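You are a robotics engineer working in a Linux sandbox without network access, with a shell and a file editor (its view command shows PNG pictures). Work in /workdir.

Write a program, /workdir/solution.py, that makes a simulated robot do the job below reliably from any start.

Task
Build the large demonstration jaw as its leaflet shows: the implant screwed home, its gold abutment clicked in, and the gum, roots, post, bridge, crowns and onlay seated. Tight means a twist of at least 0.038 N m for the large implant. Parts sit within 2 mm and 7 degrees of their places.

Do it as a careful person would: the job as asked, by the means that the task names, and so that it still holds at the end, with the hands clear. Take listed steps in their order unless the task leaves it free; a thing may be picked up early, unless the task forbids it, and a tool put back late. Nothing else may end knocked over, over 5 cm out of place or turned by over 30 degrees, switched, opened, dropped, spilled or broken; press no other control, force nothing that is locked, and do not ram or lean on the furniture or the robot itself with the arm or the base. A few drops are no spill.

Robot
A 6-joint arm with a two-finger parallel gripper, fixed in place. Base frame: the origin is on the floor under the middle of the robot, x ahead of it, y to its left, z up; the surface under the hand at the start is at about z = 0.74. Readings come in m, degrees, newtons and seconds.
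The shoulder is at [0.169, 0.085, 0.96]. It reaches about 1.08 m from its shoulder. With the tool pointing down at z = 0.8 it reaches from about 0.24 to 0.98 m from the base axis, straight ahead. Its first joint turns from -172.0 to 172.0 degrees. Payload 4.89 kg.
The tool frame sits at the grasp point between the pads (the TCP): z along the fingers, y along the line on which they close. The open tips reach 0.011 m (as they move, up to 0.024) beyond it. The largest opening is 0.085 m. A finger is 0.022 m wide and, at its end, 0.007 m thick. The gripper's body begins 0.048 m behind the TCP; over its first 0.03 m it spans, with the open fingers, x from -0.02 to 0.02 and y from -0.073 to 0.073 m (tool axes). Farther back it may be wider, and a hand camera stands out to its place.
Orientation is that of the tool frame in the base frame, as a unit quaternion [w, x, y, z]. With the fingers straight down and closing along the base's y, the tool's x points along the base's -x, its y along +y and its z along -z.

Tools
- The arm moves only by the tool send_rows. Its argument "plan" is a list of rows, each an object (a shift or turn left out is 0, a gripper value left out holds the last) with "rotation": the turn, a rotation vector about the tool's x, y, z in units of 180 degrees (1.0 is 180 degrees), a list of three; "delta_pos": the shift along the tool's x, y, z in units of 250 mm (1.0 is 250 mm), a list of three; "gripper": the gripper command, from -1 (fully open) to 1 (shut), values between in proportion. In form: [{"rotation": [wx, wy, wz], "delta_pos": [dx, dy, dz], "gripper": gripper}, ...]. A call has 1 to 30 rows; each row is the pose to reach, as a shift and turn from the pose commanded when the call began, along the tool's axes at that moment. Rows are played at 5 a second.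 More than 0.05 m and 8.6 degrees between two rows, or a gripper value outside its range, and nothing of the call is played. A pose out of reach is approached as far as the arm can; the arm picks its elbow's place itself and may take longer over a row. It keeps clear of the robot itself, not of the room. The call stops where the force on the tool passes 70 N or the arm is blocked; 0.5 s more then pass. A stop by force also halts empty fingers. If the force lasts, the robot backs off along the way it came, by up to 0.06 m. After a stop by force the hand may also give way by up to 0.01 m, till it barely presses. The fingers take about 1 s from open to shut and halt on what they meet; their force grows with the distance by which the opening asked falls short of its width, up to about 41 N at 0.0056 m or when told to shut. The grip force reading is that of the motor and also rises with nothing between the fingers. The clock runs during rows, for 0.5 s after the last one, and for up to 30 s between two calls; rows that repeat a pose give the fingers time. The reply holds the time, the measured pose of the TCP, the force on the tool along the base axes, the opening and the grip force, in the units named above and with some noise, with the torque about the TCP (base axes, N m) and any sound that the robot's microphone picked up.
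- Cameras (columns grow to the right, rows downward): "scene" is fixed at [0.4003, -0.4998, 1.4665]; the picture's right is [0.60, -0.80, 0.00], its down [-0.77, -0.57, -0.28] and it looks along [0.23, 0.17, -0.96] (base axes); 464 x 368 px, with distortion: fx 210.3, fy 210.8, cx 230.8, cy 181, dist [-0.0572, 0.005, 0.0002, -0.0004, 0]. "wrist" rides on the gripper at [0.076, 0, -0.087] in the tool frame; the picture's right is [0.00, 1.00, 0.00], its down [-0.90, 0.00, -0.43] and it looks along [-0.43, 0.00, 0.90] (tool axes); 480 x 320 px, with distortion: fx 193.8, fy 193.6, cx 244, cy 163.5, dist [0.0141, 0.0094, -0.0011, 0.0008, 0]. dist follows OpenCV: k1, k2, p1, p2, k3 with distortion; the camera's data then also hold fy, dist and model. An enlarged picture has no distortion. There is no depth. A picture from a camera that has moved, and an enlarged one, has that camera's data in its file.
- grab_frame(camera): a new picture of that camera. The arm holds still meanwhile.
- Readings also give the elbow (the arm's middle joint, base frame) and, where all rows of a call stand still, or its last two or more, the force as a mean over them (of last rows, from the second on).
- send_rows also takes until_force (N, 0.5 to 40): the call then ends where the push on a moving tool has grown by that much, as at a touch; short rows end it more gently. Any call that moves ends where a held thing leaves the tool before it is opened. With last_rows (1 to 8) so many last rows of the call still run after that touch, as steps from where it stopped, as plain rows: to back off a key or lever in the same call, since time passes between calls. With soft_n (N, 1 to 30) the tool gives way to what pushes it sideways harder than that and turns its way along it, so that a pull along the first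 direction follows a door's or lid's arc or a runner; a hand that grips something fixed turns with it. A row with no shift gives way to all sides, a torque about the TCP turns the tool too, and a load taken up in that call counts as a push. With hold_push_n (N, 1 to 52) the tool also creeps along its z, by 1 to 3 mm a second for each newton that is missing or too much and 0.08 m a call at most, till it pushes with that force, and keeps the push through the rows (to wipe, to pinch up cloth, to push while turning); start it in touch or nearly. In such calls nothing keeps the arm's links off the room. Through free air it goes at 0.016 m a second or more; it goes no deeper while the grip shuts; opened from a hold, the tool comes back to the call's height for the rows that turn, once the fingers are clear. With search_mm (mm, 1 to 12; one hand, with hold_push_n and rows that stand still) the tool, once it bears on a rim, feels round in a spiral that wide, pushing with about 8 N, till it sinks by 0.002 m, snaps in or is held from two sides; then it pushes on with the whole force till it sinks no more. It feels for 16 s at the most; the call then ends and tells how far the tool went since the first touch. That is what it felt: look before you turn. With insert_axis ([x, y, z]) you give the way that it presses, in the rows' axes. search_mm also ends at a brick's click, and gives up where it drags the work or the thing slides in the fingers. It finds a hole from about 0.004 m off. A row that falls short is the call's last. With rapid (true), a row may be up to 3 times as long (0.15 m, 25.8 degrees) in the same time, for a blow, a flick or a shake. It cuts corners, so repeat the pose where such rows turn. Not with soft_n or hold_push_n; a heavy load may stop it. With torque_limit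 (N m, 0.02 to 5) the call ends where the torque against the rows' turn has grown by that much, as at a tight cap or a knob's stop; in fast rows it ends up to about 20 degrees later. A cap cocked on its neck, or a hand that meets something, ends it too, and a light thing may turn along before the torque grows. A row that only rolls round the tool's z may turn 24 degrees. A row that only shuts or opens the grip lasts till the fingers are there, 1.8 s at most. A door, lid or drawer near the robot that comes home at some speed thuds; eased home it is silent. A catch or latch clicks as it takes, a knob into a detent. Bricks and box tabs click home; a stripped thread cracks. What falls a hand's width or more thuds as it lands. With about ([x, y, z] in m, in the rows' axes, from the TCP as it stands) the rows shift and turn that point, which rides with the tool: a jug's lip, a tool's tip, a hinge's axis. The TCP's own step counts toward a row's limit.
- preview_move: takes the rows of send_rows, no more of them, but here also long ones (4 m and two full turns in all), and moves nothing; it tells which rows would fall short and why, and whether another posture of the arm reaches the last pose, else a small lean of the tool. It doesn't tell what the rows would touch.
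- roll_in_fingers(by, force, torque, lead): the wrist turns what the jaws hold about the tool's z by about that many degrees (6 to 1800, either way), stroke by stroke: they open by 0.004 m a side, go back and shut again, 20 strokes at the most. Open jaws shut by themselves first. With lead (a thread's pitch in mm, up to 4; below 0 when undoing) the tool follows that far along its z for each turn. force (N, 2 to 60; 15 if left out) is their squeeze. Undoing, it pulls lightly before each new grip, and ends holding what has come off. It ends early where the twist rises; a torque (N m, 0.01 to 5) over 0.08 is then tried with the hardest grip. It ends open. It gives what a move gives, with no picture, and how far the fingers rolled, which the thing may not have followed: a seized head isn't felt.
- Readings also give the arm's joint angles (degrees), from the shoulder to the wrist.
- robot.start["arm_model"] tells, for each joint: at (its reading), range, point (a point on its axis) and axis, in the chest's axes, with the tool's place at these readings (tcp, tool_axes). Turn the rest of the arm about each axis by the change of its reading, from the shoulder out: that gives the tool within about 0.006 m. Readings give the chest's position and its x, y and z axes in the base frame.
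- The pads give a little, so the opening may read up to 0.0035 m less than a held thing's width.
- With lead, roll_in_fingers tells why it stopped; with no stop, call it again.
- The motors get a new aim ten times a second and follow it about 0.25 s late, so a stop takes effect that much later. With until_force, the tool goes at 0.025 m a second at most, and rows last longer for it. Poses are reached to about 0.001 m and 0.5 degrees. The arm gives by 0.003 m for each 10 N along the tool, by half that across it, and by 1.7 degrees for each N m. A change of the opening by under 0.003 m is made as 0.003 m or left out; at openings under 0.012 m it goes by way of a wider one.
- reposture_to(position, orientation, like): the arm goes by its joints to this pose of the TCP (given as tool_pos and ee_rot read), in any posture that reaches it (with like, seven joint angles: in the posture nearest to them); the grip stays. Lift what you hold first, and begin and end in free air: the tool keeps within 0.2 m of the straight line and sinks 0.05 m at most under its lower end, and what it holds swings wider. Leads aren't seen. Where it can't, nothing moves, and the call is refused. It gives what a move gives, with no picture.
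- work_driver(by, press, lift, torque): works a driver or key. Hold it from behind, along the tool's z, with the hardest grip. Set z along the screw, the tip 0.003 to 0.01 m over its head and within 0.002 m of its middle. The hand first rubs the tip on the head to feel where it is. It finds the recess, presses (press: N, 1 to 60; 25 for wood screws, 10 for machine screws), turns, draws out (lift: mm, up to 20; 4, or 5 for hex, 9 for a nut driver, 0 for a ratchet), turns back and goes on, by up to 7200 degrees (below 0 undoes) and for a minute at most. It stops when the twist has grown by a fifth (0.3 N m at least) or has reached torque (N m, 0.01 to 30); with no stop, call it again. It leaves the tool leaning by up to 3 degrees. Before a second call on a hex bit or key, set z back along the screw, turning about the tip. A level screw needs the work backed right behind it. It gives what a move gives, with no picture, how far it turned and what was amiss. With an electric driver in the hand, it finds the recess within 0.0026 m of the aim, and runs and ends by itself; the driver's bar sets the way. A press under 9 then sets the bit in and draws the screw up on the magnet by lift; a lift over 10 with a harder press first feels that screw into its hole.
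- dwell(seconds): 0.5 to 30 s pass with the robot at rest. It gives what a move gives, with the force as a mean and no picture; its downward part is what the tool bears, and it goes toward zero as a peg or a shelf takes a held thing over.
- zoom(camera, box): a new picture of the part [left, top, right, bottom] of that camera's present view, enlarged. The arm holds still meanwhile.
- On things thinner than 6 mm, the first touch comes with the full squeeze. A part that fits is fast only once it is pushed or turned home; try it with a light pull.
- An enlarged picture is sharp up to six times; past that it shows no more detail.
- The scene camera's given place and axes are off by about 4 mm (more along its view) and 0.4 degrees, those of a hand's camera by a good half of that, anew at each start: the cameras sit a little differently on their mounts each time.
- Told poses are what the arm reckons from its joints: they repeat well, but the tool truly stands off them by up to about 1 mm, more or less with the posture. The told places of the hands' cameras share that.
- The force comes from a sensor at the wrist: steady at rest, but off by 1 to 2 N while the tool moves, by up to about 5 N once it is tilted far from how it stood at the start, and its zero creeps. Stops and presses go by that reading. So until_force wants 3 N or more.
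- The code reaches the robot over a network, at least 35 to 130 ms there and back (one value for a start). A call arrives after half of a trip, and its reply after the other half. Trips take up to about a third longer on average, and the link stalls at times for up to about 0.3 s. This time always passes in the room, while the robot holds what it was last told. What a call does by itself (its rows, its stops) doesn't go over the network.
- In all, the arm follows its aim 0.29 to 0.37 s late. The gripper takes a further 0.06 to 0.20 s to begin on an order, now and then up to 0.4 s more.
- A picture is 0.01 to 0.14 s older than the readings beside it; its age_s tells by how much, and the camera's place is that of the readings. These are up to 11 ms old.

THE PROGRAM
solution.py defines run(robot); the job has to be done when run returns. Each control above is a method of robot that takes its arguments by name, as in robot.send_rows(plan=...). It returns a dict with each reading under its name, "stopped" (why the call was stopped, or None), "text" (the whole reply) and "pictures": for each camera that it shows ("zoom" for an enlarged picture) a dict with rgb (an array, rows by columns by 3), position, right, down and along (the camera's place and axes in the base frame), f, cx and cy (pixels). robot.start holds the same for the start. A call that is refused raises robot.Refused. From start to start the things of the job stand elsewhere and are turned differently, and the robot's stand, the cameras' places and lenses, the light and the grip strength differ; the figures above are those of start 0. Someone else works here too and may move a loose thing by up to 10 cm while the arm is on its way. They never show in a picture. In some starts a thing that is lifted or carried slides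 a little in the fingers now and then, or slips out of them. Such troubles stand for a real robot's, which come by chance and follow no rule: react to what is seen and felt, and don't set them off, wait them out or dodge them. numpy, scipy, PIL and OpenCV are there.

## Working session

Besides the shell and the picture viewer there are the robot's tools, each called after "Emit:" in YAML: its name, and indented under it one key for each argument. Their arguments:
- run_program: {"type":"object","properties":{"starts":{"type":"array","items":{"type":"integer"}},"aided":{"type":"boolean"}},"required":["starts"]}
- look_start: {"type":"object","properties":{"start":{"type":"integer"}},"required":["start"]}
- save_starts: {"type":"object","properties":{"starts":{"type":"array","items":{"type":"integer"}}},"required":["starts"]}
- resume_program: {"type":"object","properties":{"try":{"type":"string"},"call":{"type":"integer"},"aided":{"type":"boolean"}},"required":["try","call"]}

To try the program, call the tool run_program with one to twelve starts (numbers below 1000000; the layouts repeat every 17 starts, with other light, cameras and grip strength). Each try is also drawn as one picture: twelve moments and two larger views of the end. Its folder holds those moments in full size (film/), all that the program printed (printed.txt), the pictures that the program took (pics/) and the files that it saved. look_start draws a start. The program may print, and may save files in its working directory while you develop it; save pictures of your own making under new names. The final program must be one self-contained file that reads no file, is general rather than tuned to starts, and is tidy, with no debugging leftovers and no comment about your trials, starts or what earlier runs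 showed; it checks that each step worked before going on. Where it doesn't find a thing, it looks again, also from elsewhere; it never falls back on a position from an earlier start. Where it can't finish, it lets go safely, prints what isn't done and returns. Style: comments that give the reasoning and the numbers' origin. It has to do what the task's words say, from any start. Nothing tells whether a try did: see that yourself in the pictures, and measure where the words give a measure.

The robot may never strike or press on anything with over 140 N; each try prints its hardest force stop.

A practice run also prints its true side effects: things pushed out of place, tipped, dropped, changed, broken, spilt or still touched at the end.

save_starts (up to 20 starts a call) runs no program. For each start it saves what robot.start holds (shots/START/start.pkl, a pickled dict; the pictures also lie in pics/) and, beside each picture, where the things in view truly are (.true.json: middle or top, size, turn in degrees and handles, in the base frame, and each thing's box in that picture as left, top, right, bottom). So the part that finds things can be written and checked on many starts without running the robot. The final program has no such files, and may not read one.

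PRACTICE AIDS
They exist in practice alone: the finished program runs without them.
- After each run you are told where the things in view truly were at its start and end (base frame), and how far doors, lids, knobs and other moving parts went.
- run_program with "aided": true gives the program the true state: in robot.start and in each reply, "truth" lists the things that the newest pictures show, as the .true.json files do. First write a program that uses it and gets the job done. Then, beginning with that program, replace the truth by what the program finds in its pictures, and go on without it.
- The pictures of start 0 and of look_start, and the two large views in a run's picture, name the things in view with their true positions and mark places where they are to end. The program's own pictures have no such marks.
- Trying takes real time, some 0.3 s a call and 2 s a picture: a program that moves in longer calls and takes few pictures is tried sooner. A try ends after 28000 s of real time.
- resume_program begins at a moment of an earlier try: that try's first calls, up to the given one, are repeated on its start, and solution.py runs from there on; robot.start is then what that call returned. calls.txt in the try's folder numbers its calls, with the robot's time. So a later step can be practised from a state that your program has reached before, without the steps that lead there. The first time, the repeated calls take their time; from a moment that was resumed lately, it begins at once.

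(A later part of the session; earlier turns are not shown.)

```bash
cd /workdir; ls dev; cat dev/build.sh; wc -l dev/*.py; cat dev/head.py dev/geom.py
```

```text
arm.py
ba.py
base.py
block.pkl
build.sh
e1.py
exp.py
find.py
fit_block.py
fit_parts.py
geom.py
head.py
mont.py
off.py
ortho.py
parts.pkl
parts.py
see.py
shapes.py
shapes0.py
vs.py
#!/bin/bash
# usage: build.sh extra-files...
cd /workdir/dev; cat head.py geom.py shapes.py see.py find.py arm.py parts.py "$@" > ../solution.py
  120 dev/arm.py
   76 dev/ba.py
   84 dev/base.py
   11 dev/e1.py
   87 dev/exp.py
   48 dev/find.py
   12 dev/fit_block.py
   19 dev/fit_parts.py
  137 dev/geom.py
    7 dev/head.py
   11 dev/mont.py
   12 dev/off.py
   14 dev/ortho.py
   72 dev/parts.py
  208 dev/see.py
   68 dev/shapes.py
   60 dev/shapes0.py
    9 dev/vs.py
 1055 total
"""Builds the large demonstration jaw as its leaflet shows."""
from functools import cached_property, lru_cache

import cv2
import numpy as np
from scipy.spatial import ConvexHull
from scipy.spatial.transform import Rotation

MM = 0.001
EX, EY, UP = np.eye(3)


def rot(axis, degrees):
    axis = np.asarray(axis, float)
    return Rotation.from_rotvec(axis / np.linalg.norm(axis) * np.radians(degrees)).as_matrix()


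def frame(p=(0, 0, 0), R=None):
    """A pose as a 4 x 4 matrix."""
    T = np.eye(4)
    T[:3, 3] = p
    if R is not None:
        T[:3, :3] = R
    return T


def place(T, points):
    return np.asarray(points) @ T[:3, :3].T + T[:3, 3]


inv = np.linalg.inv


def angle_of(R):
    return np.degrees(np.linalg.norm(Rotation.from_matrix(R[:3, :3]).as_rotvec()))


def angle_between(a, b):
    return np.degrees(np.arctan2(np.linalg.norm(np.cross(a, b)), a @ b))


def yaw_of(T):
    return np.degrees(np.arctan2(T[1, 0], T[0, 0]))


def wrap(degrees):
    return (degrees + 180) % 360 - 180


def unit(v):
    return v / max(np.linalg.norm(v), 1e-12)


def ring(z, a, b, r=None, x=0.0):
    """A level ring of 28 points (mm): half sizes a and b, corner radius r; an ellipse without r."""
    if r is None:
        t = (np.arange(28) + 0.5) * np.pi / 14
        return np.c_[x + a * np.cos(t), b * np.sin(t), np.full(28, z)]
    quarter = np.repeat(np.arange(4), 7)
    t = (quarter + np.tile(np.linspace(0, 1, 7), 4)) * np.pi / 2
    sx, sy = np.array([1, -1, -1, 1])[quarter], np.array([1, 1, -1, -1])[quarter]
    return np.c_[x + sx * (a - r) + r * np.cos(t), sy * (b - r) + r * np.sin(t), np.full(28, z)]


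def tooth_ring(z, a, b, power, x=0.0, y=0.0, taper=0.0, slope=0.0, saddle=0.0, cusps=0.0):
    """A ring of a crown (mm): a superellipse that narrows along y and whose height waves."""
    t = np.arange(28) * np.pi / 14
    c, s = np.cos(t), np.sin(t)
    r = (np.abs(c) ** power + np.abs(s) ** power) ** (-1 / power)
    return np.c_[x + a * r * c * (1 + taper * r * s), y + b * r * s,
                 z + slope * s + saddle * np.cos(2 * t) + cusps * np.cos(4 * t)]


class Shape:
    """A mesh of lofted solids, with the rims of holes drawn on their upper faces."""

    def __init__(self, solids, rims=(), smooth=()):
        points, faces, creases, n = [], [], set(), 28
        k, k1 = np.arange(n), (np.arange(n) + 1) % n
        for number, rings in enumerate(solids):
            rings = np.array(rings)
            base = sum(len(p) for p in points)
            ends = base + rings.size // 3
            points += [rings.reshape(-1, 3), rings[[0, -1]].mean(1)]
            for level in range(len(rings) - 1):
                lo, hi = base + level * n, base + level * n + n
                faces += [np.c_[lo + k, lo + k1, hi + k1], np.c_[lo + k, hi + k1, hi + k]]
            faces += [np.c_[base + k1, base + k, np.full(n, ends)],
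                      np.c_[ends - n + k, ends - n + k1, np.full(n, ends + 1)]]
            if number not in smooth:
                creases |= {tuple(sorted((base + level * n + i, base + level * n + j)))
                            for level in range(len(rings)) for i, j in zip(k, k1)}
        self.faces = np.vstack(faces)
        self.solid_points = sum(len(p) for p in points)
        self.points = np.vstack(points + list(rims)) * MM
        corner = self.points[self.faces]
        normals = np.cross(corner[:, 1] - corner[:, 0], corner[:, 2] - corner[:, 0])
        self.areas = np.linalg.norm(normals, axis=1) / 2
        self.normals = np.vstack([normals / (2 * self.areas[:, None] + 1e-18), UP])
        sides = {}
        for f, face in enumerate(self.faces):
            for i in range(3):
                sides.setdefault(tuple(sorted((face[i], face[i - 1]))), []).append(f)
        # An edge is a crease where its two faces meet at over 35 degrees.
        rows = [(*e, *f, e in creases and self.normals[f[0]] @ self.normals[f[1]] < 0.82) for e, f in sides.items()]
        for number in range(len(rims)):
            base = self.solid_points + number * n
            rows += [(base + i, base + j, -1, -1, True) for i, j in zip(k, k1)]
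        rows = np.array(rows, int)
        self.edges, self.sides, self.sharp = rows[:, :2], rows[:, 2:4], rows[:, 4] > 0
        self.low, self.high = self.points.min(0), self.points.max(0)
        self.middle = (self.low + self.high) / 2
        self.radius = np.linalg.norm(self.points - self.middle, axis=1).max()

    @cached_property
    def cloud(self):
        """Points all over the surface, one to 4 square mm."""
        chance = np.random.default_rng(0)
        faces = chance.choice(self.faces, int(self.areas.sum() / (2 * MM) ** 2), p=self.areas / self.areas.sum())
        spread = np.einsum("pc,pck->pk", chance.dirichlet([1, 1, 1], len(faces)), self.points[faces])
        return np.vstack([self.points, spread])

    @cached_property
    def rests(self):
        """The ways in which it can lie on a level top, the likeliest first. From every side it is let tip over
        till its middle is lowest, which is where a thing of even weight comes to rest."""
        facets = ConvexHull(self.points).equations
        downs, heights = facets[:, :3], -facets[:, :3] @ self.middle - facets[:, 3]
        rests = []
        for i in np.argsort(heights):
            # A rest is the lowest facet within 25 degrees.
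            if heights[i] <= heights[downs @ downs[i] > 0.9].min() + 1e-5 and all(downs[i] @ r[2, :3] > -0.9 for r in rests):
                R = Rotation.align_vectors([-UP], [downs[i]])[0].as_matrix()
                rests.append(frame(UP * heights[i] - R @ self.middle, R))
        return rests


def between(A, B, share):
    turn = Rotation.from_matrix(A[:3, :3].T @ B[:3, :3]).as_rotvec()
    return frame(A[:3, 3] + share * (B[:3, 3] - A[:3, 3]), A[:3, :3] @ Rotation.from_rotvec(share * turn).as_matrix())


def shifted(T, by):
    return frame(T[:3, 3] + by, T[:3, :3])
```

```bash
cd /workdir; cat dev/shapes.py dev/see.py
```

```text
# The kit's shapes in mm, measured from enlarged pictures. Each has its origin in the middle of its foot, with
# z up and x along the jaw as it sits when built. Rows are the arguments of ring or tooth_ring.

def loft(*rows):
    return [ring(*row) for row in rows]


def crown(*rows, pit):
    """Tooth rings, closed by a small one that lies this far over the last."""
    rings = [tooth_ring(*row) for row in rows]
    middle = rings[-1].mean(0)
    return rings + [(rings[-1] - middle) * [0.25, 0.25, 0.1] + middle + [0, 0, pit]]


def sockets(z):
    return loft((z, 8.6, 11.2, 8.5, -70), (z, 9.5, 12.2, 9.4, -22.1),
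                (z, 13.4, 14.3, 10.1, 35.5), (z, 13.4, 14.3, 10.1, 68.9))


BLOCK = Shape([loft((0, 111.7, 39.7, 8), (12, 111.7, 39.7, 8)), loft((12, 98.8, 23.9, 9.7), (52, 98.8, 23.9, 9.7))]
              + [loft((52, 2.45, 2.45, None, x), (57.4, 2.45, 2.45, None, x), (59.1, 1.7, 1.7, None, x))
                 for x in (-89, 91)], sockets(52) + loft((52, 6.05, 6.05, None, -45.9)))
RACK = Shape([loft((0, 188, 26, 4), (35.6, 188, 26, 4))],
             loft((35.6, 14, 14.8, 10.6, -164.5), (35.6, 9.1, 11.6, 8.9, -70.5), (35.6, 6, 6, None, -23.5),
                  (35.6, 14, 14.8, 10.6, 23.5), (35.6, 10, 12.6, 9.8, 117.5)))
GUM = Shape([loft((0, 98.6, 22.6, 9.8), (8.4, 98.6, 22.6, 9.8), (9.3, 97.6, 21.6, 8.8))],
            sockets(9.3) + loft((9.3, 8.45, 8.45, None, -45.9), (9.3, 2.9, 2.9, None, -89), (9.3, 2.9, 2.9, None, 91)),
            smooth=[0])
IMPLANT = Shape([loft((0, 3.05, 3.05), (3.1, 5.4, 5.4), (28.1, 5.4, 5.4)), loft((28.1, 7.45, 7.45), (43, 7.45, 7.45))],
                loft((43, 4.2, 4.2)))
CANINE = Shape([loft((0, 2.7, 5.3, 1.6), (9.8, 4.7, 7.2, 4.5), (31, 7.35, 9.85, 7), (46, 7.35, 9.85, 7.2))],
               loft((46, 3.4, 3.4)))
PREMOLAR = Shape([loft((0, 3.7, 5.9, 2.2), (8.8, 5.8, 8, 5.5), (30.5, 8.5, 10.85, 7.5), (46, 8.5, 10.85, 8.4)),
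                  loft((46, 5.5, 7.5), (57.3, 4.5, 6.1), (59.2, 3.2, 4.5))])
MOLAR_BODY = loft((0, 7.6, 8.3, 3.5), (10.6, 10.1, 10.9, 8), (30.4, 12.3, 13.1, 9.3), (46, 12.2, 13.1, 9))
MOLAR = Shape([MOLAR_BODY, loft((46, 8.2, 9.8), (57, 6.7, 8.2), (59.3, 4.8, 6.9))])
DRILLED = Shape([MOLAR_BODY, [tooth_ring(46, 12.3, 13.7, 2.95, 0, -0.3, 0.06),
                              tooth_ring(51.4, 14.6, 15.2, 2.95, 0, -0.1, 0.06),
                              tooth_ring(59.1, 15.4, 16.4, 2.95, 0, -0.3, 0.07)]], loft((59.1, 8.4, 6.4, 3.1)))
POST = Shape([loft((0, 1.7, 1.7), (1, 2.3, 2.3), (13, 2.3, 2.3)), loft((13, 4.7, 6.7), (23.7, 4, 5.7), (26.4, 2.9, 4))])
ABUTMENT = Shape([loft((0, 2.5, 2.5), (1, 3.2, 3.2), (8, 3.2, 3.2)), loft((8, 7.55, 7.55), (8.7, 7.55, 7.55)),
                  loft((8.7, 5.7, 5.7), (19.2, 4.9, 4.9), (22.1, 3.4, 3.4))])
ONLAY = Shape([loft((0, 6.5, 4, 2), (7, 7, 4.5, 2)), crown(
    (7, 15.1, 16.3, 3.1, 0.1, 0.1, 0.08), (10.7, 15, 16.1, 2.8, -0.2, 0, 0.06, 0, -0.3, -0.9),
    (13.9, 13.1, 15.4, 2.9, 0.6, -0.5, 0.13, 0.6, -0.7, -1.4),
    (18.3, 9.8, 12.7, 3.2, -0.5, 0.2, 0.05, 0.9, 1.2, -1.6), pit=-3)], smooth=[1])
BRIDGE = Shape([crown(
    (0, 8.1, 10.9, 2.6, -31.8, -0.1, 0.01), (5.3, 10, 12.6, 2.9, -31.2, -0.1, 0.02, 0.5, -0.2, 0.6),
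    (14, 9.8, 13.5, 2.9, -32.2, -0.1, 0, 0.5, 0.7, 0.3), (20.3, 9.5, 12.4, 2.6, -31.3, -0.2, -0.03, 0.3, 0.2, 0.2),
    (24, 6.9, 10.2, 2.6, -31.9, -0.9, -0.03, 0.3, -0.6, -0.1), pit=-3), crown(
    (1, 12.7, 12.2, 3.1, -4.3, 0.2, 0.04, -0.2, -0.2, -0.3), (4.9, 15.8, 14.2, 3.1, -3.9, 0.2, -0.06, -0.5, 0.1, -0.3),
    (11.4, 17.4, 15.6, 2.9, -4.1, 0.5, -0.07, 0.6, 0, -0.8), (19, 15.7, 14.9, 2.9, -3.9, 0.4, -0.09, 0.2, 0.4, -0.2),
    (22.9, 12.1, 11.9, 3.3, -4.5, 0.1, -0.03, 0.4, 0.2, -0.4), pit=-3), crown(
    (0, 13.2, 13.1, 2.7, 26.5, 0.1, 0.08), (4.3, 15, 15.1, 3.1, 26.6, 0.3, 0.07, 0.4, 0.2, -0.3),
    (13, 16.1, 16.5, 3.1, 26.5, 0.2, 0.07, -0.1, 0.9, 0.3), (18.9, 14.9, 15.7, 2.7, 26.8, 0, 0.11, 0.1, -0.2, -1),
    (22.2, 12.6, 12.2, 3.6, 26.7, -0.4, 0.13, 0.3, -1.1, -0.4), pit=-3)], smooth=[0, 1, 2])
POINTED = Shape([crown(
    (0, 7.2, 11.1, 2.25, -0.1, 1.6, -0.09), (5, 8.4, 12.5, 2.3, 0.1, 1, -0.06, -0.5, 0.4, 0.5),
    (12, 11.1, 10.9, 1.9, 0.1, -0.2, 0.1, -0.1, 0, -0.1), (21.6, 10.4, 6.1, 2.3, -0.2, -1.1, 0.26, -1.2, -0.4, -0.5),
    (25.7, 8.4, 4.5, 1.6, 0, -0.9, 0.12, -1.2, 0.3, -1.1), (29.5, 3.2, 1.9, 2, 0.2, -0.5, 0, -0.8, -0.3, -0.1),
    pit=1.2)], smooth=[0])
IMPLANT_CROWN = Shape([crown(
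    (0, 8.4, 10.6, 2.6, 0, 0.2, -0.11), (5.5, 10.4, 12.8, 2.3, 0, 0, -0.09, -0.4, 0.6, -0.3),
    (10.9, 10.8, 13.6, 2.4, 0, 0.2, -0.09, 0.4, -0.2, -0.4), (17, 10.3, 13, 2.3, 0, 0.2, -0.1, -0.3, -1.1, -0.6),
    (20.7, 9.4, 11.7, 2.3, 0.1, -0.1, 0, -0.1, -2.2, -0.2), (22.9, 8.8, 9.1, 2.1, -0.1, -0.4, 0, 0.1, -3.7, 0.4),
    pit=-1.9)], smooth=[0])


def camera_pose(picture):
    axes = np.c_[picture["right"], picture["down"], picture["along"]]
    return frame(picture["position"], Rotation.from_matrix(axes).as_matrix())


class View:
    """An enlarged picture (no distortion) with its camera and its colour edges. The camera truly stands
    off its told pose by the mount; blockers are bodies that may hide things."""

    def __init__(self, picture, told=None, mount=np.eye(4), blockers=()):
        self.told = camera_pose(picture) if told is None else told
        self.set_mount(mount)
        self.f, self.centre = picture["f"], np.array([picture["cx"], picture["cy"]])
        self.rgb = picture["rgb"]
        self.size = np.array(self.rgb.shape[1::-1])
        self.blockers = list(blockers)

    def set_mount(self, mount):
        self.pose = self.told @ mount
        self.R, self.eye = self.pose[:3, :3], self.pose[:3, 3]

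    def project(self, points):
        q = (np.asarray(points) - self.eye) @ self.R
        depth = np.maximum(q[..., 2], 0.005)
        return self.centre + self.f * q[..., :2] / depth[..., None], depth

    def rays(self, pixels):
        q = (np.asarray(pixels, float) - self.centre) / self.f
        return np.concatenate([q, np.ones(q.shape[:-1] + (1,))], -1) @ self.R.T

    def on_level(self, pixels, z):
        rays = self.rays(pixels)
        return self.eye + rays * ((z - self.eye[2]) / np.minimum(rays[..., 2:], -1e-3))

    def inside(self, pixels, margin=0):
        return np.all((pixels >= margin) & (pixels <= self.size - 1 - margin), -1)

    @cached_property
    def tensor(self):
        return edge_tensor(self.rgb)

    @cached_property
    def tint(self):
        """Per pixel: how yellow and how green it is, as log ratios that shade doesn't change."""
        r, g, b = cv2.split(np.log(cv2.GaussianBlur(self.rgb.astype(np.float32), (0, 0), 1.5) + 4))
        return np.dstack([r - b, g - (r + b) / 2])


def edge_tensor(rgb, valid=slice(None)):
    """Per pixel: the squared colour gradient in units of the picture's grain, as its doubled-angle
    vector and its size. Soft shadows are filtered out."""
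    r, g, b = cv2.split(rgb.astype(np.float32))
    light = cv2.GaussianBlur((r + g + b) / 3, (0, 0), 8) + 40
    total = 0
    for channel in ((r + g + b) / 3, r - g, (r + g) / 2 - b):
        channel = (cv2.GaussianBlur(channel, (0, 0), 1.0) - 0.7 * cv2.GaussianBlur(channel, (0, 0), 4)) / light
        gx, gy = cv2.Sobel(channel, -1, 1, 0) / 8, cv2.Sobel(channel, -1, 0, 1) / 8
        grain = max(np.percentile((gx * gx + gy * gy)[valid], 40) * 2, 0.0012 ** 2)
        total = total + np.dstack([gx * gx - gy * gy, 2 * gx * gy, gx * gx + gy * gy]) / np.float32(grain)
    return total


def directions(tensor, blur):
    """The edges' doubled-angle vectors, all clear ones of about the same length, blurred by so many pixels."""
    return cv2.GaussianBlur(tensor[..., :2] / (tensor[..., 2:] + 5 ** 2), (0, 0), blur)


def sample(image, pixels):
    pixels = np.asarray(pixels, np.float32)
    flat = pixels.reshape(-1, 2)
    rows = -(-len(flat) // 1024)
    grid = np.zeros((max(rows, 1) * 1024, 2), np.float32)
    grid[:len(flat)] = flat
    out = cv2.remap(image, grid.reshape(-1, 1024, 2), None, cv2.INTER_LINEAR)
    return out.reshape((-1,) + image.shape[2:])[:len(flat)].reshape(pixels.shape[:-1] + image.shape[2:])


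def hidden(view, pixels, depth, bodies, slack=0.0012):
    """Which of these points lie behind one of the bodies, (shape, pose) each."""
    out = np.zeros(len(pixels), bool)
    if not len(pixels):
        return out
    low, high = pixels.min(0), pixels.max(0)
    for shape, pose in bodies:
        uv, z = view.project(place(pose, shape.points))
        if np.any(uv.max(0) < low) or np.any(uv.min(0) > high):
            continue
        tri = uv[shape.faces]
        e1, e2 = tri[:, 1] - tri[:, 0], tri[:, 2] - tri[:, 0]
        det = e1[:, 0] * e2[:, 1] - e1[:, 1] * e2[:, 0]
        keep = (det < -1e-6) & np.all(tri.max(1) > low, 1) & np.all(tri.min(1) < high, 1)
        if not keep.any():
            continue
        e1, e2, det, first, w = e1[keep], e2[keep], det[keep], tri[keep, 0], 1 / z[shape.faces[keep]]
        ka, kb = np.array([e2[:, 1], -e2[:, 0]]) / det, np.array([-e1[:, 1], e1[:, 0]]) / det
        a, b = pixels @ ka - (first.T * ka).sum(0), pixels @ kb - (first.T * kb).sum(0)
        i, j = np.nonzero((a > 1e-3) & (b > 1e-3) & (a + b < 0.999))
        near = 1 / (w[j, 0] + a[i, j] * (w[j, 1] - w[j, 0]) + b[i, j] * (w[j, 2] - w[j, 0]))
        out[i[near < depth[i] - slack]] = True
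    return out


def outline(shape, pose, view, others=(), count=150):
    """Points on the shape's visible silhouettes and creases: where they are on the shape,
    their pixels and their unit normals in the picture."""
    eye = place(inv(pose), view.eye)
    to_eye = eye - shape.points[shape.edges[:, 0]]
    facing = np.einsum("esk,ek->es", shape.normals[shape.sides], to_eye) > 0
    chosen = shape.edges[(facing[:, 0] != facing[:, 1]) | (shape.sharp & facing.any(1))]
    uv = view.project(place(pose, shape.points))[0]
    step = uv[chosen[:, 1]] - uv[chosen[:, 0]]
    length = np.linalg.norm(step, axis=1)
    ends = np.cumsum(length)
    along = (np.arange(count) + 0.5) / count * ends[-1]
    which = np.searchsorted(ends, along)
    share = (1 - (ends[which] - along) / length[which])[:, None]
    local = shape.points[chosen[which, 0]] * (1 - share) + shape.points[chosen[which, 1]] * share
    pixels, depth = view.project(place(pose, local))
    normals = step[which, ::-1] * [1, -1] / length[which, None]
    keep = view.inside(pixels, 3)
    keep[keep] = ~hidden(view, pixels[keep], depth[keep], [(shape, pose), *others, *view.blockers])
    view.last_edges = chosen[which][keep], share[keep]
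    return local[keep], pixels[keep], normals[keep]


def strength(view, pixels, normals):
    """The edge strength across these normals, in grains; the pixels may have further axes."""
    t = sample(view.tensor, pixels)
    c, s = normals[..., 0] ** 2 - normals[..., 1] ** 2, 2 * normals[..., 0] * normals[..., 1]
    return np.sqrt(np.maximum(t[..., 0] * c + t[..., 1] * s, 0))


def match_edges(view, pixels, normals, reach):
    """Along each normal, the offset (px) of the likeliest edge within reach, and its weight (0 to 1)."""
    steps = np.arange(-np.ceil(reach) - 1, np.ceil(reach) + 2)
    s = strength(view, pixels[:, None] + steps[:, None] * normals[:, None], normals[:, None])
    left, mid, right = s[:, :-2], s[:, 1:-1], s[:, 2:]
    weight = np.where((mid >= left) & (mid > right), mid ** 2 / (mid ** 2 + 4 ** 2), 0)
    best = np.argmax(weight * (1 + 0.15 * np.log1p(mid)) * np.exp(-0.7 * (steps[1:-1] / reach) ** 2), 1)
    i = np.arange(len(s))
    left, mid, right = left[i, best], mid[i, best], right[i, best]
    fine = np.clip((right - left) / (2 * np.maximum(2 * mid - left - right, 1e-6)), -0.5, 0.5)
    return steps[best + 1] + fine, weight[i, best]


def edge_terms(shape, pose, view, others, reach, count=150):
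    """For each visible outline point: its place, the pixels by which it moves across the edge per
    metre of shift, the offset of the edge found there, its weight, and the pixels per metre.
    reach is in metres."""
    local, pixels, normals = outline(shape, pose, view, others, count)
    points = place(pose, local)
    depth = (points - view.eye) @ view.R[:, 2]
    scale = view.f / np.median(depth) if len(depth) else 1.0
    offset, weight = match_edges(view, pixels, normals, max(reach * scale, 1.5))
    slope = np.c_[normals, -((pixels - view.centre) * normals).sum(1) / view.f] * (view.f / depth)[:, None]
    return points, slope @ view.R.T, offset, weight, scale


def twist(step, about=np.zeros(3)):
    """The pose change for a shift and a rotation vector, turning about this point."""
    R = Rotation.from_rotvec(step[3:6]).as_matrix()
    return frame(about - R @ about + step[:3], R)


# How far a fit may leave its first guess: mm along x, y, z and degrees about them.
LEVEL = (20, 20, 0.01, 0.01, 0.01, 30)
FREE = (10, 10, 5, 15, 15, 20)
REACHES = (3, 2, 1.4, 1, 0.7, 0.5, 0.5)


def fit(shape, pose, views, others=(), spread=FREE, reaches=REACHES, axes=np.eye(3), mount=None, count=150):
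    """The pose that lays the shape's outline on the pictures' edges, by Gauss-Newton steps that look for edges
    within ever smaller reaches (mm). The spread counts along these axes. Given the camera's mount, it is
    fitted too, and returned as well."""
    both = np.kron(np.eye(2), axes)
    prior = both @ np.diag(1 / (np.array(spread) * np.repeat([MM, np.pi / 180], 3)) ** 2) @ both.T
    first, size = pose, 6 if mount is None else 12
    for reach in reaches:
        middle = place(pose, shape.middle)
        moved = np.r_[middle - place(first, shape.middle), Rotation.from_matrix(pose[:3, :3] @ first[:3, :3].T).as_rotvec()]
        H, g = np.diag([0.0] * 6 + [1e5] * 3 + [1e4] * 3), np.zeros(12)
        H[:6, :6], g[:6] = prior, -prior @ moved
        for view in views:
            if mount is not None:
                view.set_mount(mount)
            points, slope, offset, weight, scale = edge_terms(shape, pose, view, others, reach * MM, count)
            J = np.c_[slope, np.cross(points - middle, slope), -slope @ view.R, -np.cross(points - view.eye, slope) @ view.R]
            # Neighbouring points share their errors, so about five of them count as one.
            scatter = max(0.35 * reach * MM * scale, 0.7)
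            weight = 0.2 * weight / (scatter ** 2 + offset ** 2)
            H += J.T @ (J * weight[:, None])
            g += J.T @ (weight * offset)
        step = np.linalg.solve(H[:size, :size], g[:size])
        pose = twist(step, middle) @ pose
        if mount is not None:
            mount = mount @ twist(step[6:])
    return pose if mount is None else (pose, mount)


def support(shape, pose, views, others=(), within=0.35):
    """The share of the visible outline that has an edge within about so many mm."""
    shares = []
    for view in views:
        _, _, offset, weight, scale = edge_terms(shape, pose, view, others, 2 * within * MM)
        shares += list(weight * np.exp(-0.5 * (offset / max(within * MM * scale, 0.7)) ** 2))
    return sum(shares) / max(len(shares), 40)
```

```bash
cd /workdir; cat dev/find.py dev/arm.py dev/parts.py
```

```text
def find_bar(shape, views, centre, span, cell=2 * MM):
    """Likely poses of the block, the rack or the gum within the span around a point of the table, best first.
    The pictures are redrawn as from straight above at the level of its upper face, where that face has its
    true form, and that form is tried at every place and heading."""
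    level = shape.points[-1, 2]  # the last points are a rim's
    steps = np.arange(-span, span, cell)
    grid = centre + np.dstack([*np.meshgrid(steps, steps), np.full((len(steps),) * 2, level)])
    edges, seen = 0, 0
    for view in views:
        pixels = view.project(grid)[0]
        valid = view.inside(pixels, 4)
        if valid.sum() > 500:
            size = view.f * cell / (view.eye[2] - centre[2])
            picture = sample(cv2.GaussianBlur(view.rgb, (0, 0), 0.4 * size), np.clip(pixels, 0, view.size - 1))
            edges, seen = edges + directions(edge_tensor(picture, valid), 0.5) * valid[..., None], seen + valid
    if not np.any(seen):
        return []
    edges = cv2.split((edges / np.maximum(seen, 1)[..., None]).astype(np.float32))
    above = View({"rgb": np.zeros((3000, 3000, 0)), "f": 1e5, "cx": 1500, "cy": 1500}, frame([0, 0, 15], rot(EX, 180)))
    points, _, normals = outline(shape, np.eye(4), above, count=500)
    top = np.abs(points[:, 2] - level) < 1.5 * MM
    points, normals = points[top, :2] @ [1, 1j], normals[top] @ [1, -1j]
    half, peaks = int(shape.radius / cell) + 2, []
    for heading in np.arange(0, 2 * np.pi, 2.5 * cell / shape.radius):
        turn = np.exp(1j * heading)
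        stencil = np.zeros((2 * half + 1,) * 2, complex)
        at = np.round(points * turn / cell)
        np.add.at(stencil, (at.imag.astype(int) + half, at.real.astype(int) + half), (normals * turn) ** 2 / len(points))
        score = sum(cv2.filter2D(edge, -1, part.astype(np.float32), borderType=cv2.BORDER_CONSTANT)
                    for edge, part in zip(edges, (stencil.real, stencil.imag)))
        row, column = np.unravel_index(score.argmax(), score.shape)
        peaks.append((score.max(), frame(grid[row, column] - UP * level, rot(UP, np.degrees(heading)))))
    return distinct(peaks, shape, 4)


def distinct(scored, shape, count):
    """The best of these (score, pose) that differ by over 8 mm somewhere on the shape."""
    kept = []
    for score, pose in sorted(scored, key=lambda entry: -entry[0]):
        if len(kept) < count and all(distance(shape, pose, other) > 0.008 for _, other in kept):
            kept.append((score, pose))
    return kept


def distance(shape, a, b):
    return np.linalg.norm(place(a - b, shape.points), axis=1).max()


class Trouble(Exception):
    """A step did not work; the message says which."""


DOWN = np.diag([-1.0, 1.0, -1.0])  # fingers straight down, closing along the base's y
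OPEN = 0.085


def tip_reach(opening):
    """How far the fingertips stand beyond the TCP: they swing on 57 mm links, from 11 mm when open to 24."""
    return np.sqrt(0.05715 ** 2 - (opening / 2 - 0.00587) ** 2) - 0.03285


class Arm:
    """Motion and kinematics. Rows count from the commanded pose, which isn't told, so it is tracked as aim."""

    def __init__(self, robot):
        self.robot = robot
        start, model = robot.start, robot.start["arm_model"]
        self.joints = [i for i, axis in enumerate(model["axis"]) if any(axis)]
        chest = frame(start["chest position"], np.array(start["chest axes"]).T)
        self.rest, self.limits = np.array(model["at"])[self.joints], np.array(model["range"])[self.joints]
        self.pivots = place(chest, np.array(model["point"])[self.joints])
        self.axes = np.array([unit(chest[:3, :3] @ model["axis"][i]) for i in self.joints])
        self.tool = chest @ frame(model["tcp"], Rotation.from_matrix(np.array(model["tool_axes"]).T).as_matrix())
        self.read(start)
        self.aim = self.pose

    def read(self, reply):
        w, x, y, z = reply["ee_rot"]
        self.pose = frame(reply["tool_pos"], Rotation.from_quat([x, y, z, w]).as_matrix())
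        self.angles = np.array(reply["joint angles"])[self.joints]
        self.force = np.array(reply.get("mean force", reply["ft_force"]))
        self.opening, self.reply = reply["grip_width"], reply
        return reply

    def forward(self, angles):
        """The tool's pose, and a point on each joint's axis and that axis."""
        turns = Rotation.from_rotvec(self.axes * np.radians(angles - self.rest)[:, None]).as_matrix()
        T, pivots, axes = np.eye(4), [], []
        for turn, pivot, axis in zip(turns, self.pivots, self.axes):
            pivots.append(place(T, pivot))
            axes.append(T[:3, :3] @ axis)
            T = T @ frame(pivot - turn @ pivot, turn)
        return T @ self.tool, np.array(pivots), np.array(axes)

    def solve(self, T, near=None):
        """Joint angles for a tool pose in the elbow-up posture, or None. The elbow stays 12 degrees from
        straight, the wrist 20 from its singularity and the last joint 6 from its stops."""
        if near is None:
            bearing = np.degrees(np.arctan2(T[1, 3] - self.pivots[0, 1], T[0, 3] - self.pivots[0, 0]))
            near = [bearing - 12, 35, 85, 120, 90, wrap(bearing - 12 - yaw_of(T[:3, :3] @ DOWN))]
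        q = np.array(near, float)
        for _ in range(30):
            now, pivots, axes = self.forward(q)
            error = np.r_[T[:3, 3] - now[:3, 3], 0.3 * Rotation.from_matrix(T[:3, :3] @ now[:3, :3].T).as_rotvec()]
            if np.linalg.norm(error) < 3e-4:
                q[5] = wrap(q[5])
                inside = np.all((q > self.limits[:, 0] + 6) & (q < self.limits[:, 1] - 6))
                return q if inside and 20 < q[4] < 160 else None
            J = np.vstack([np.cross(axes, now[:3, 3] - pivots).T, 0.3 * axes.T])
            step = np.degrees(np.linalg.solve(J.T @ J + 1e-4 * np.eye(6), J.T @ error))
            q += step * min(1, 25 / np.abs(step).max())
            q[2] = max(q[2], 12)
        return None

    def play(self, poses, opening=None, **options):
        """Send these tool poses as rows, 30 to a call. Returns why it stopped, or None."""
        for first in range(0, len(poses), 30):
            batch, plan = poses[first:first + 30], []
            for pose in batch:
                step = inv(self.aim) @ pose
                plan.append({"delta_pos": (step[:3, 3] / 0.25).tolist(),
                             "rotation": (Rotation.from_matrix(step[:3, :3]).as_rotvec() / np.pi).tolist()})
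                if opening is not None:
                    plan[-1]["gripper"] = float(np.clip(1 - 2 * opening / OPEN, -1, 1))
            before = self.force
            reply = self.read(self.robot.send_rows(plan=plan, **options))
            miss = self.pose[:3, 3] - batch[-1][:3, 3]
            if reply["stopped"] or "hold_push_n" in options or np.linalg.norm(miss) > 0.006:
                self.aim = self.pose
                return reply["stopped"] or (None if "hold_push_n" in options else "fell short")
            # The arm lands anywhere within about 0.6 mm and 0.35 degrees of its aim, so a reading
            # corrects the aim only in part, and not at all while a load bends the arm.
            self.aim = batch[-1]
            if max(np.linalg.norm(self.force), np.linalg.norm(before)) < 4:
                self.aim = between(self.aim, self.pose, 0.25)
        return None

    def line(self, T, step=0.04, rest=0, opening=None, **options):
        """Straight to T in rows of at most this step, then as many rows at rest."""
        count = max(np.linalg.norm(T[:3, 3] - self.aim[:3, 3]) / step, angle_of(inv(self.aim) @ T) / 8, 1)
        count = int(np.ceil(count))
        return self.play([between(self.aim, T, k / count) for k in range(1, count + 1)] + [T] * rest, opening, **options)

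    def travel(self, T, level, opening=None):
        """Through free air to T, crossing with the TCP at this level or higher. The tool turns as it would
        on a move by joints, which keeps the last joint within its stops."""
        goal = self.solve(T)
        if goal is None:
            raise Trouble("a pose is out of reach")
        start, end = self.aim[:3, 3], T[:3, 3]
        over = [np.r_[p[:2], max(p[2], level)] for p in (start, end)]
        count = int(np.ceil(max(np.linalg.norm(over[1] - over[0]) / 0.04, np.abs(goal - self.angles).max() / 7, 1)))
        turns = [self.forward(self.angles + (goal - self.angles) * k / count)[0][:3, :3] for k in range(1, count)]
        corners = [self.aim, frame(over[0], self.aim[:3, :3])]
        corners += [frame(over[0] + (over[1] - over[0]) * (k + 1) / count, R) for k, R in enumerate(turns)]
        corners += [frame(over[1], T[:3, :3]), T]
        poses = []
        for a, b in zip(corners, corners[1:]):
            count = int(np.ceil(max(np.linalg.norm(b[:3, 3] - a[:3, 3]) / 0.045, angle_of(inv(a) @ b) / 8.3) - 1e-3))
            poses += [between(a, b, k / count) for k in range(1, count + 1)]
        stopped = self.play(poses + [T], opening)
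        if stopped:
            raise Trouble(f"the arm was stopped on its way ({stopped})")

    def set_opening(self, opening):
        self.play([self.aim] * 3, opening)


class Part:
    """A piece of the kit. seat and slot: its foot's x and z (mm) on the block and in the rack. grip: the height
    on it (mm) that the pads close on, and by how much the tips reach past that. twins: in how many turns about
    its axis it looks the same. drop: how far (mm) it may fall into its slot."""

    def __init__(self, name, shape, seat=None, grip=None, twins=1, slot=None, drop=0):
        self.name, self.shape, self.twins, self.drop = name, shape, twins, drop * MM
        self.seat, self.slot = [None if at is None else frame([at[0] * MM, 0, at[1] * MM]) for at in (seat, slot)]
        self.pose, self.seated = None, False
        if grip:
            self.grip, self.depth = np.array(grip) * MM
            self.widths = 2 * np.abs(shape.cloud[shape.cloud[:, 2] >= self.grip - self.depth, :2]).max(0)

    @property
    def body(self):
        return self.shape, self.pose

    @property
    def middle(self):
        return place(self.pose, self.shape.middle)

    def like(self, pose, other):
        """Of the poses that look the same as this one, the nearest to the other."""
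        if self.twins == ROUND:
            z = pose[:3, 2]
            y = unit(np.cross(z, other[:3, 0]))
            return frame(pose[:3, 3], np.c_[np.cross(y, z), y, z]) if y.any() else pose
        return min((pose @ frame(R=rot(UP, 360 * k / self.twins)) for k in range(self.twins)),
                   key=lambda T: angle_of(inv(T) @ other))


ROUND = 24


def kit():
    """The parts in the order of the leaflet."""
    return [Part("implant", IMPLANT, (-45.9, 24), (36, 5), ROUND, slot=(-23.5, 7.9), drop=14),
            Part("gum", GUM, (0, 52), (4.5, 3.3)),
            Part("canine root", CANINE, (-70, 21), (41, 5), 2, slot=(-70.5, 5), drop=16),
            Part("premolar root", PREMOLAR, (-22.1, 21), (42, 5), 2, slot=(117.5, 5), drop=16),
            Part("molar root", MOLAR, (35.5, 21), (42, 5), 2, slot=(-164.5, 5), drop=16),
            Part("drilled molar", DRILLED, (68.9, 21), (55, 6), slot=(23.5, 5), drop=16),
            Part("post", POST, (-70, 54), (19, 4), 2, slot=(-117.5, 23), drop=5),
            Part("abutment", ABUTMENT, (-45.9, 59), (15, 4), ROUND, slot=(70.5, 28), drop=3),
            Part("bridge", BRIDGE, (9.2, 67), (12, 8)),
            Part("pointed crown", POINTED, (-70, 67), (7, 4.5)),
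            Part("implant crown", IMPLANT_CROWN, (-45.9, 67), (12, 8)),
            Part("onlay", ONLAY, (68.9, 73), (11.5, 3), slot=(164.5, 29), drop=2)]


def hand_boxes(grip, opening):
    """Boxes (x from, to, y from, to, z from, to; m) that hold one half of the hand while it closes from this
    opening to that grip: pad, its backing, knuckle, body, base, wrist and camera."""
    inner, outer, tip = grip / 2 / MM, opening / 2 / MM, tip_reach(grip) / MM
    return MM * np.array([[-11, 11, inner, outer + 7.5, tip - 38, tip],
                          [-8, 8, inner + 2, outer + 14, tip - 40, tip - 6],
                          [-20, 20, inner + 2, outer + 31, tip - 62, tip - 36],
                          [-20, 20, 0, max(66, outer + 31), -100, -48],
                          [-42, 42, 0, 45, -250, -70],
                          [35, 102, 0, 26, -125, -70]])


@lru_cache(None)
def hand_shape(opening_mm):
    """What the hand hides from its camera, a little larger than it is."""
    solids = []
    for x0, x1, y0, y1, z0, z1 in hand_boxes(opening_mm * MM, opening_mm * MM)[:4] / MM:
        for side in (1, -1):
            solids.append([ring(z, x1 + 0.7, (y1 - y0) / 2 + 1, 0.1) + [0, side * (y0 + y1) / 2, 0] for z in (z0, z1 + 0.7)])
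    return Shape(solids)
```

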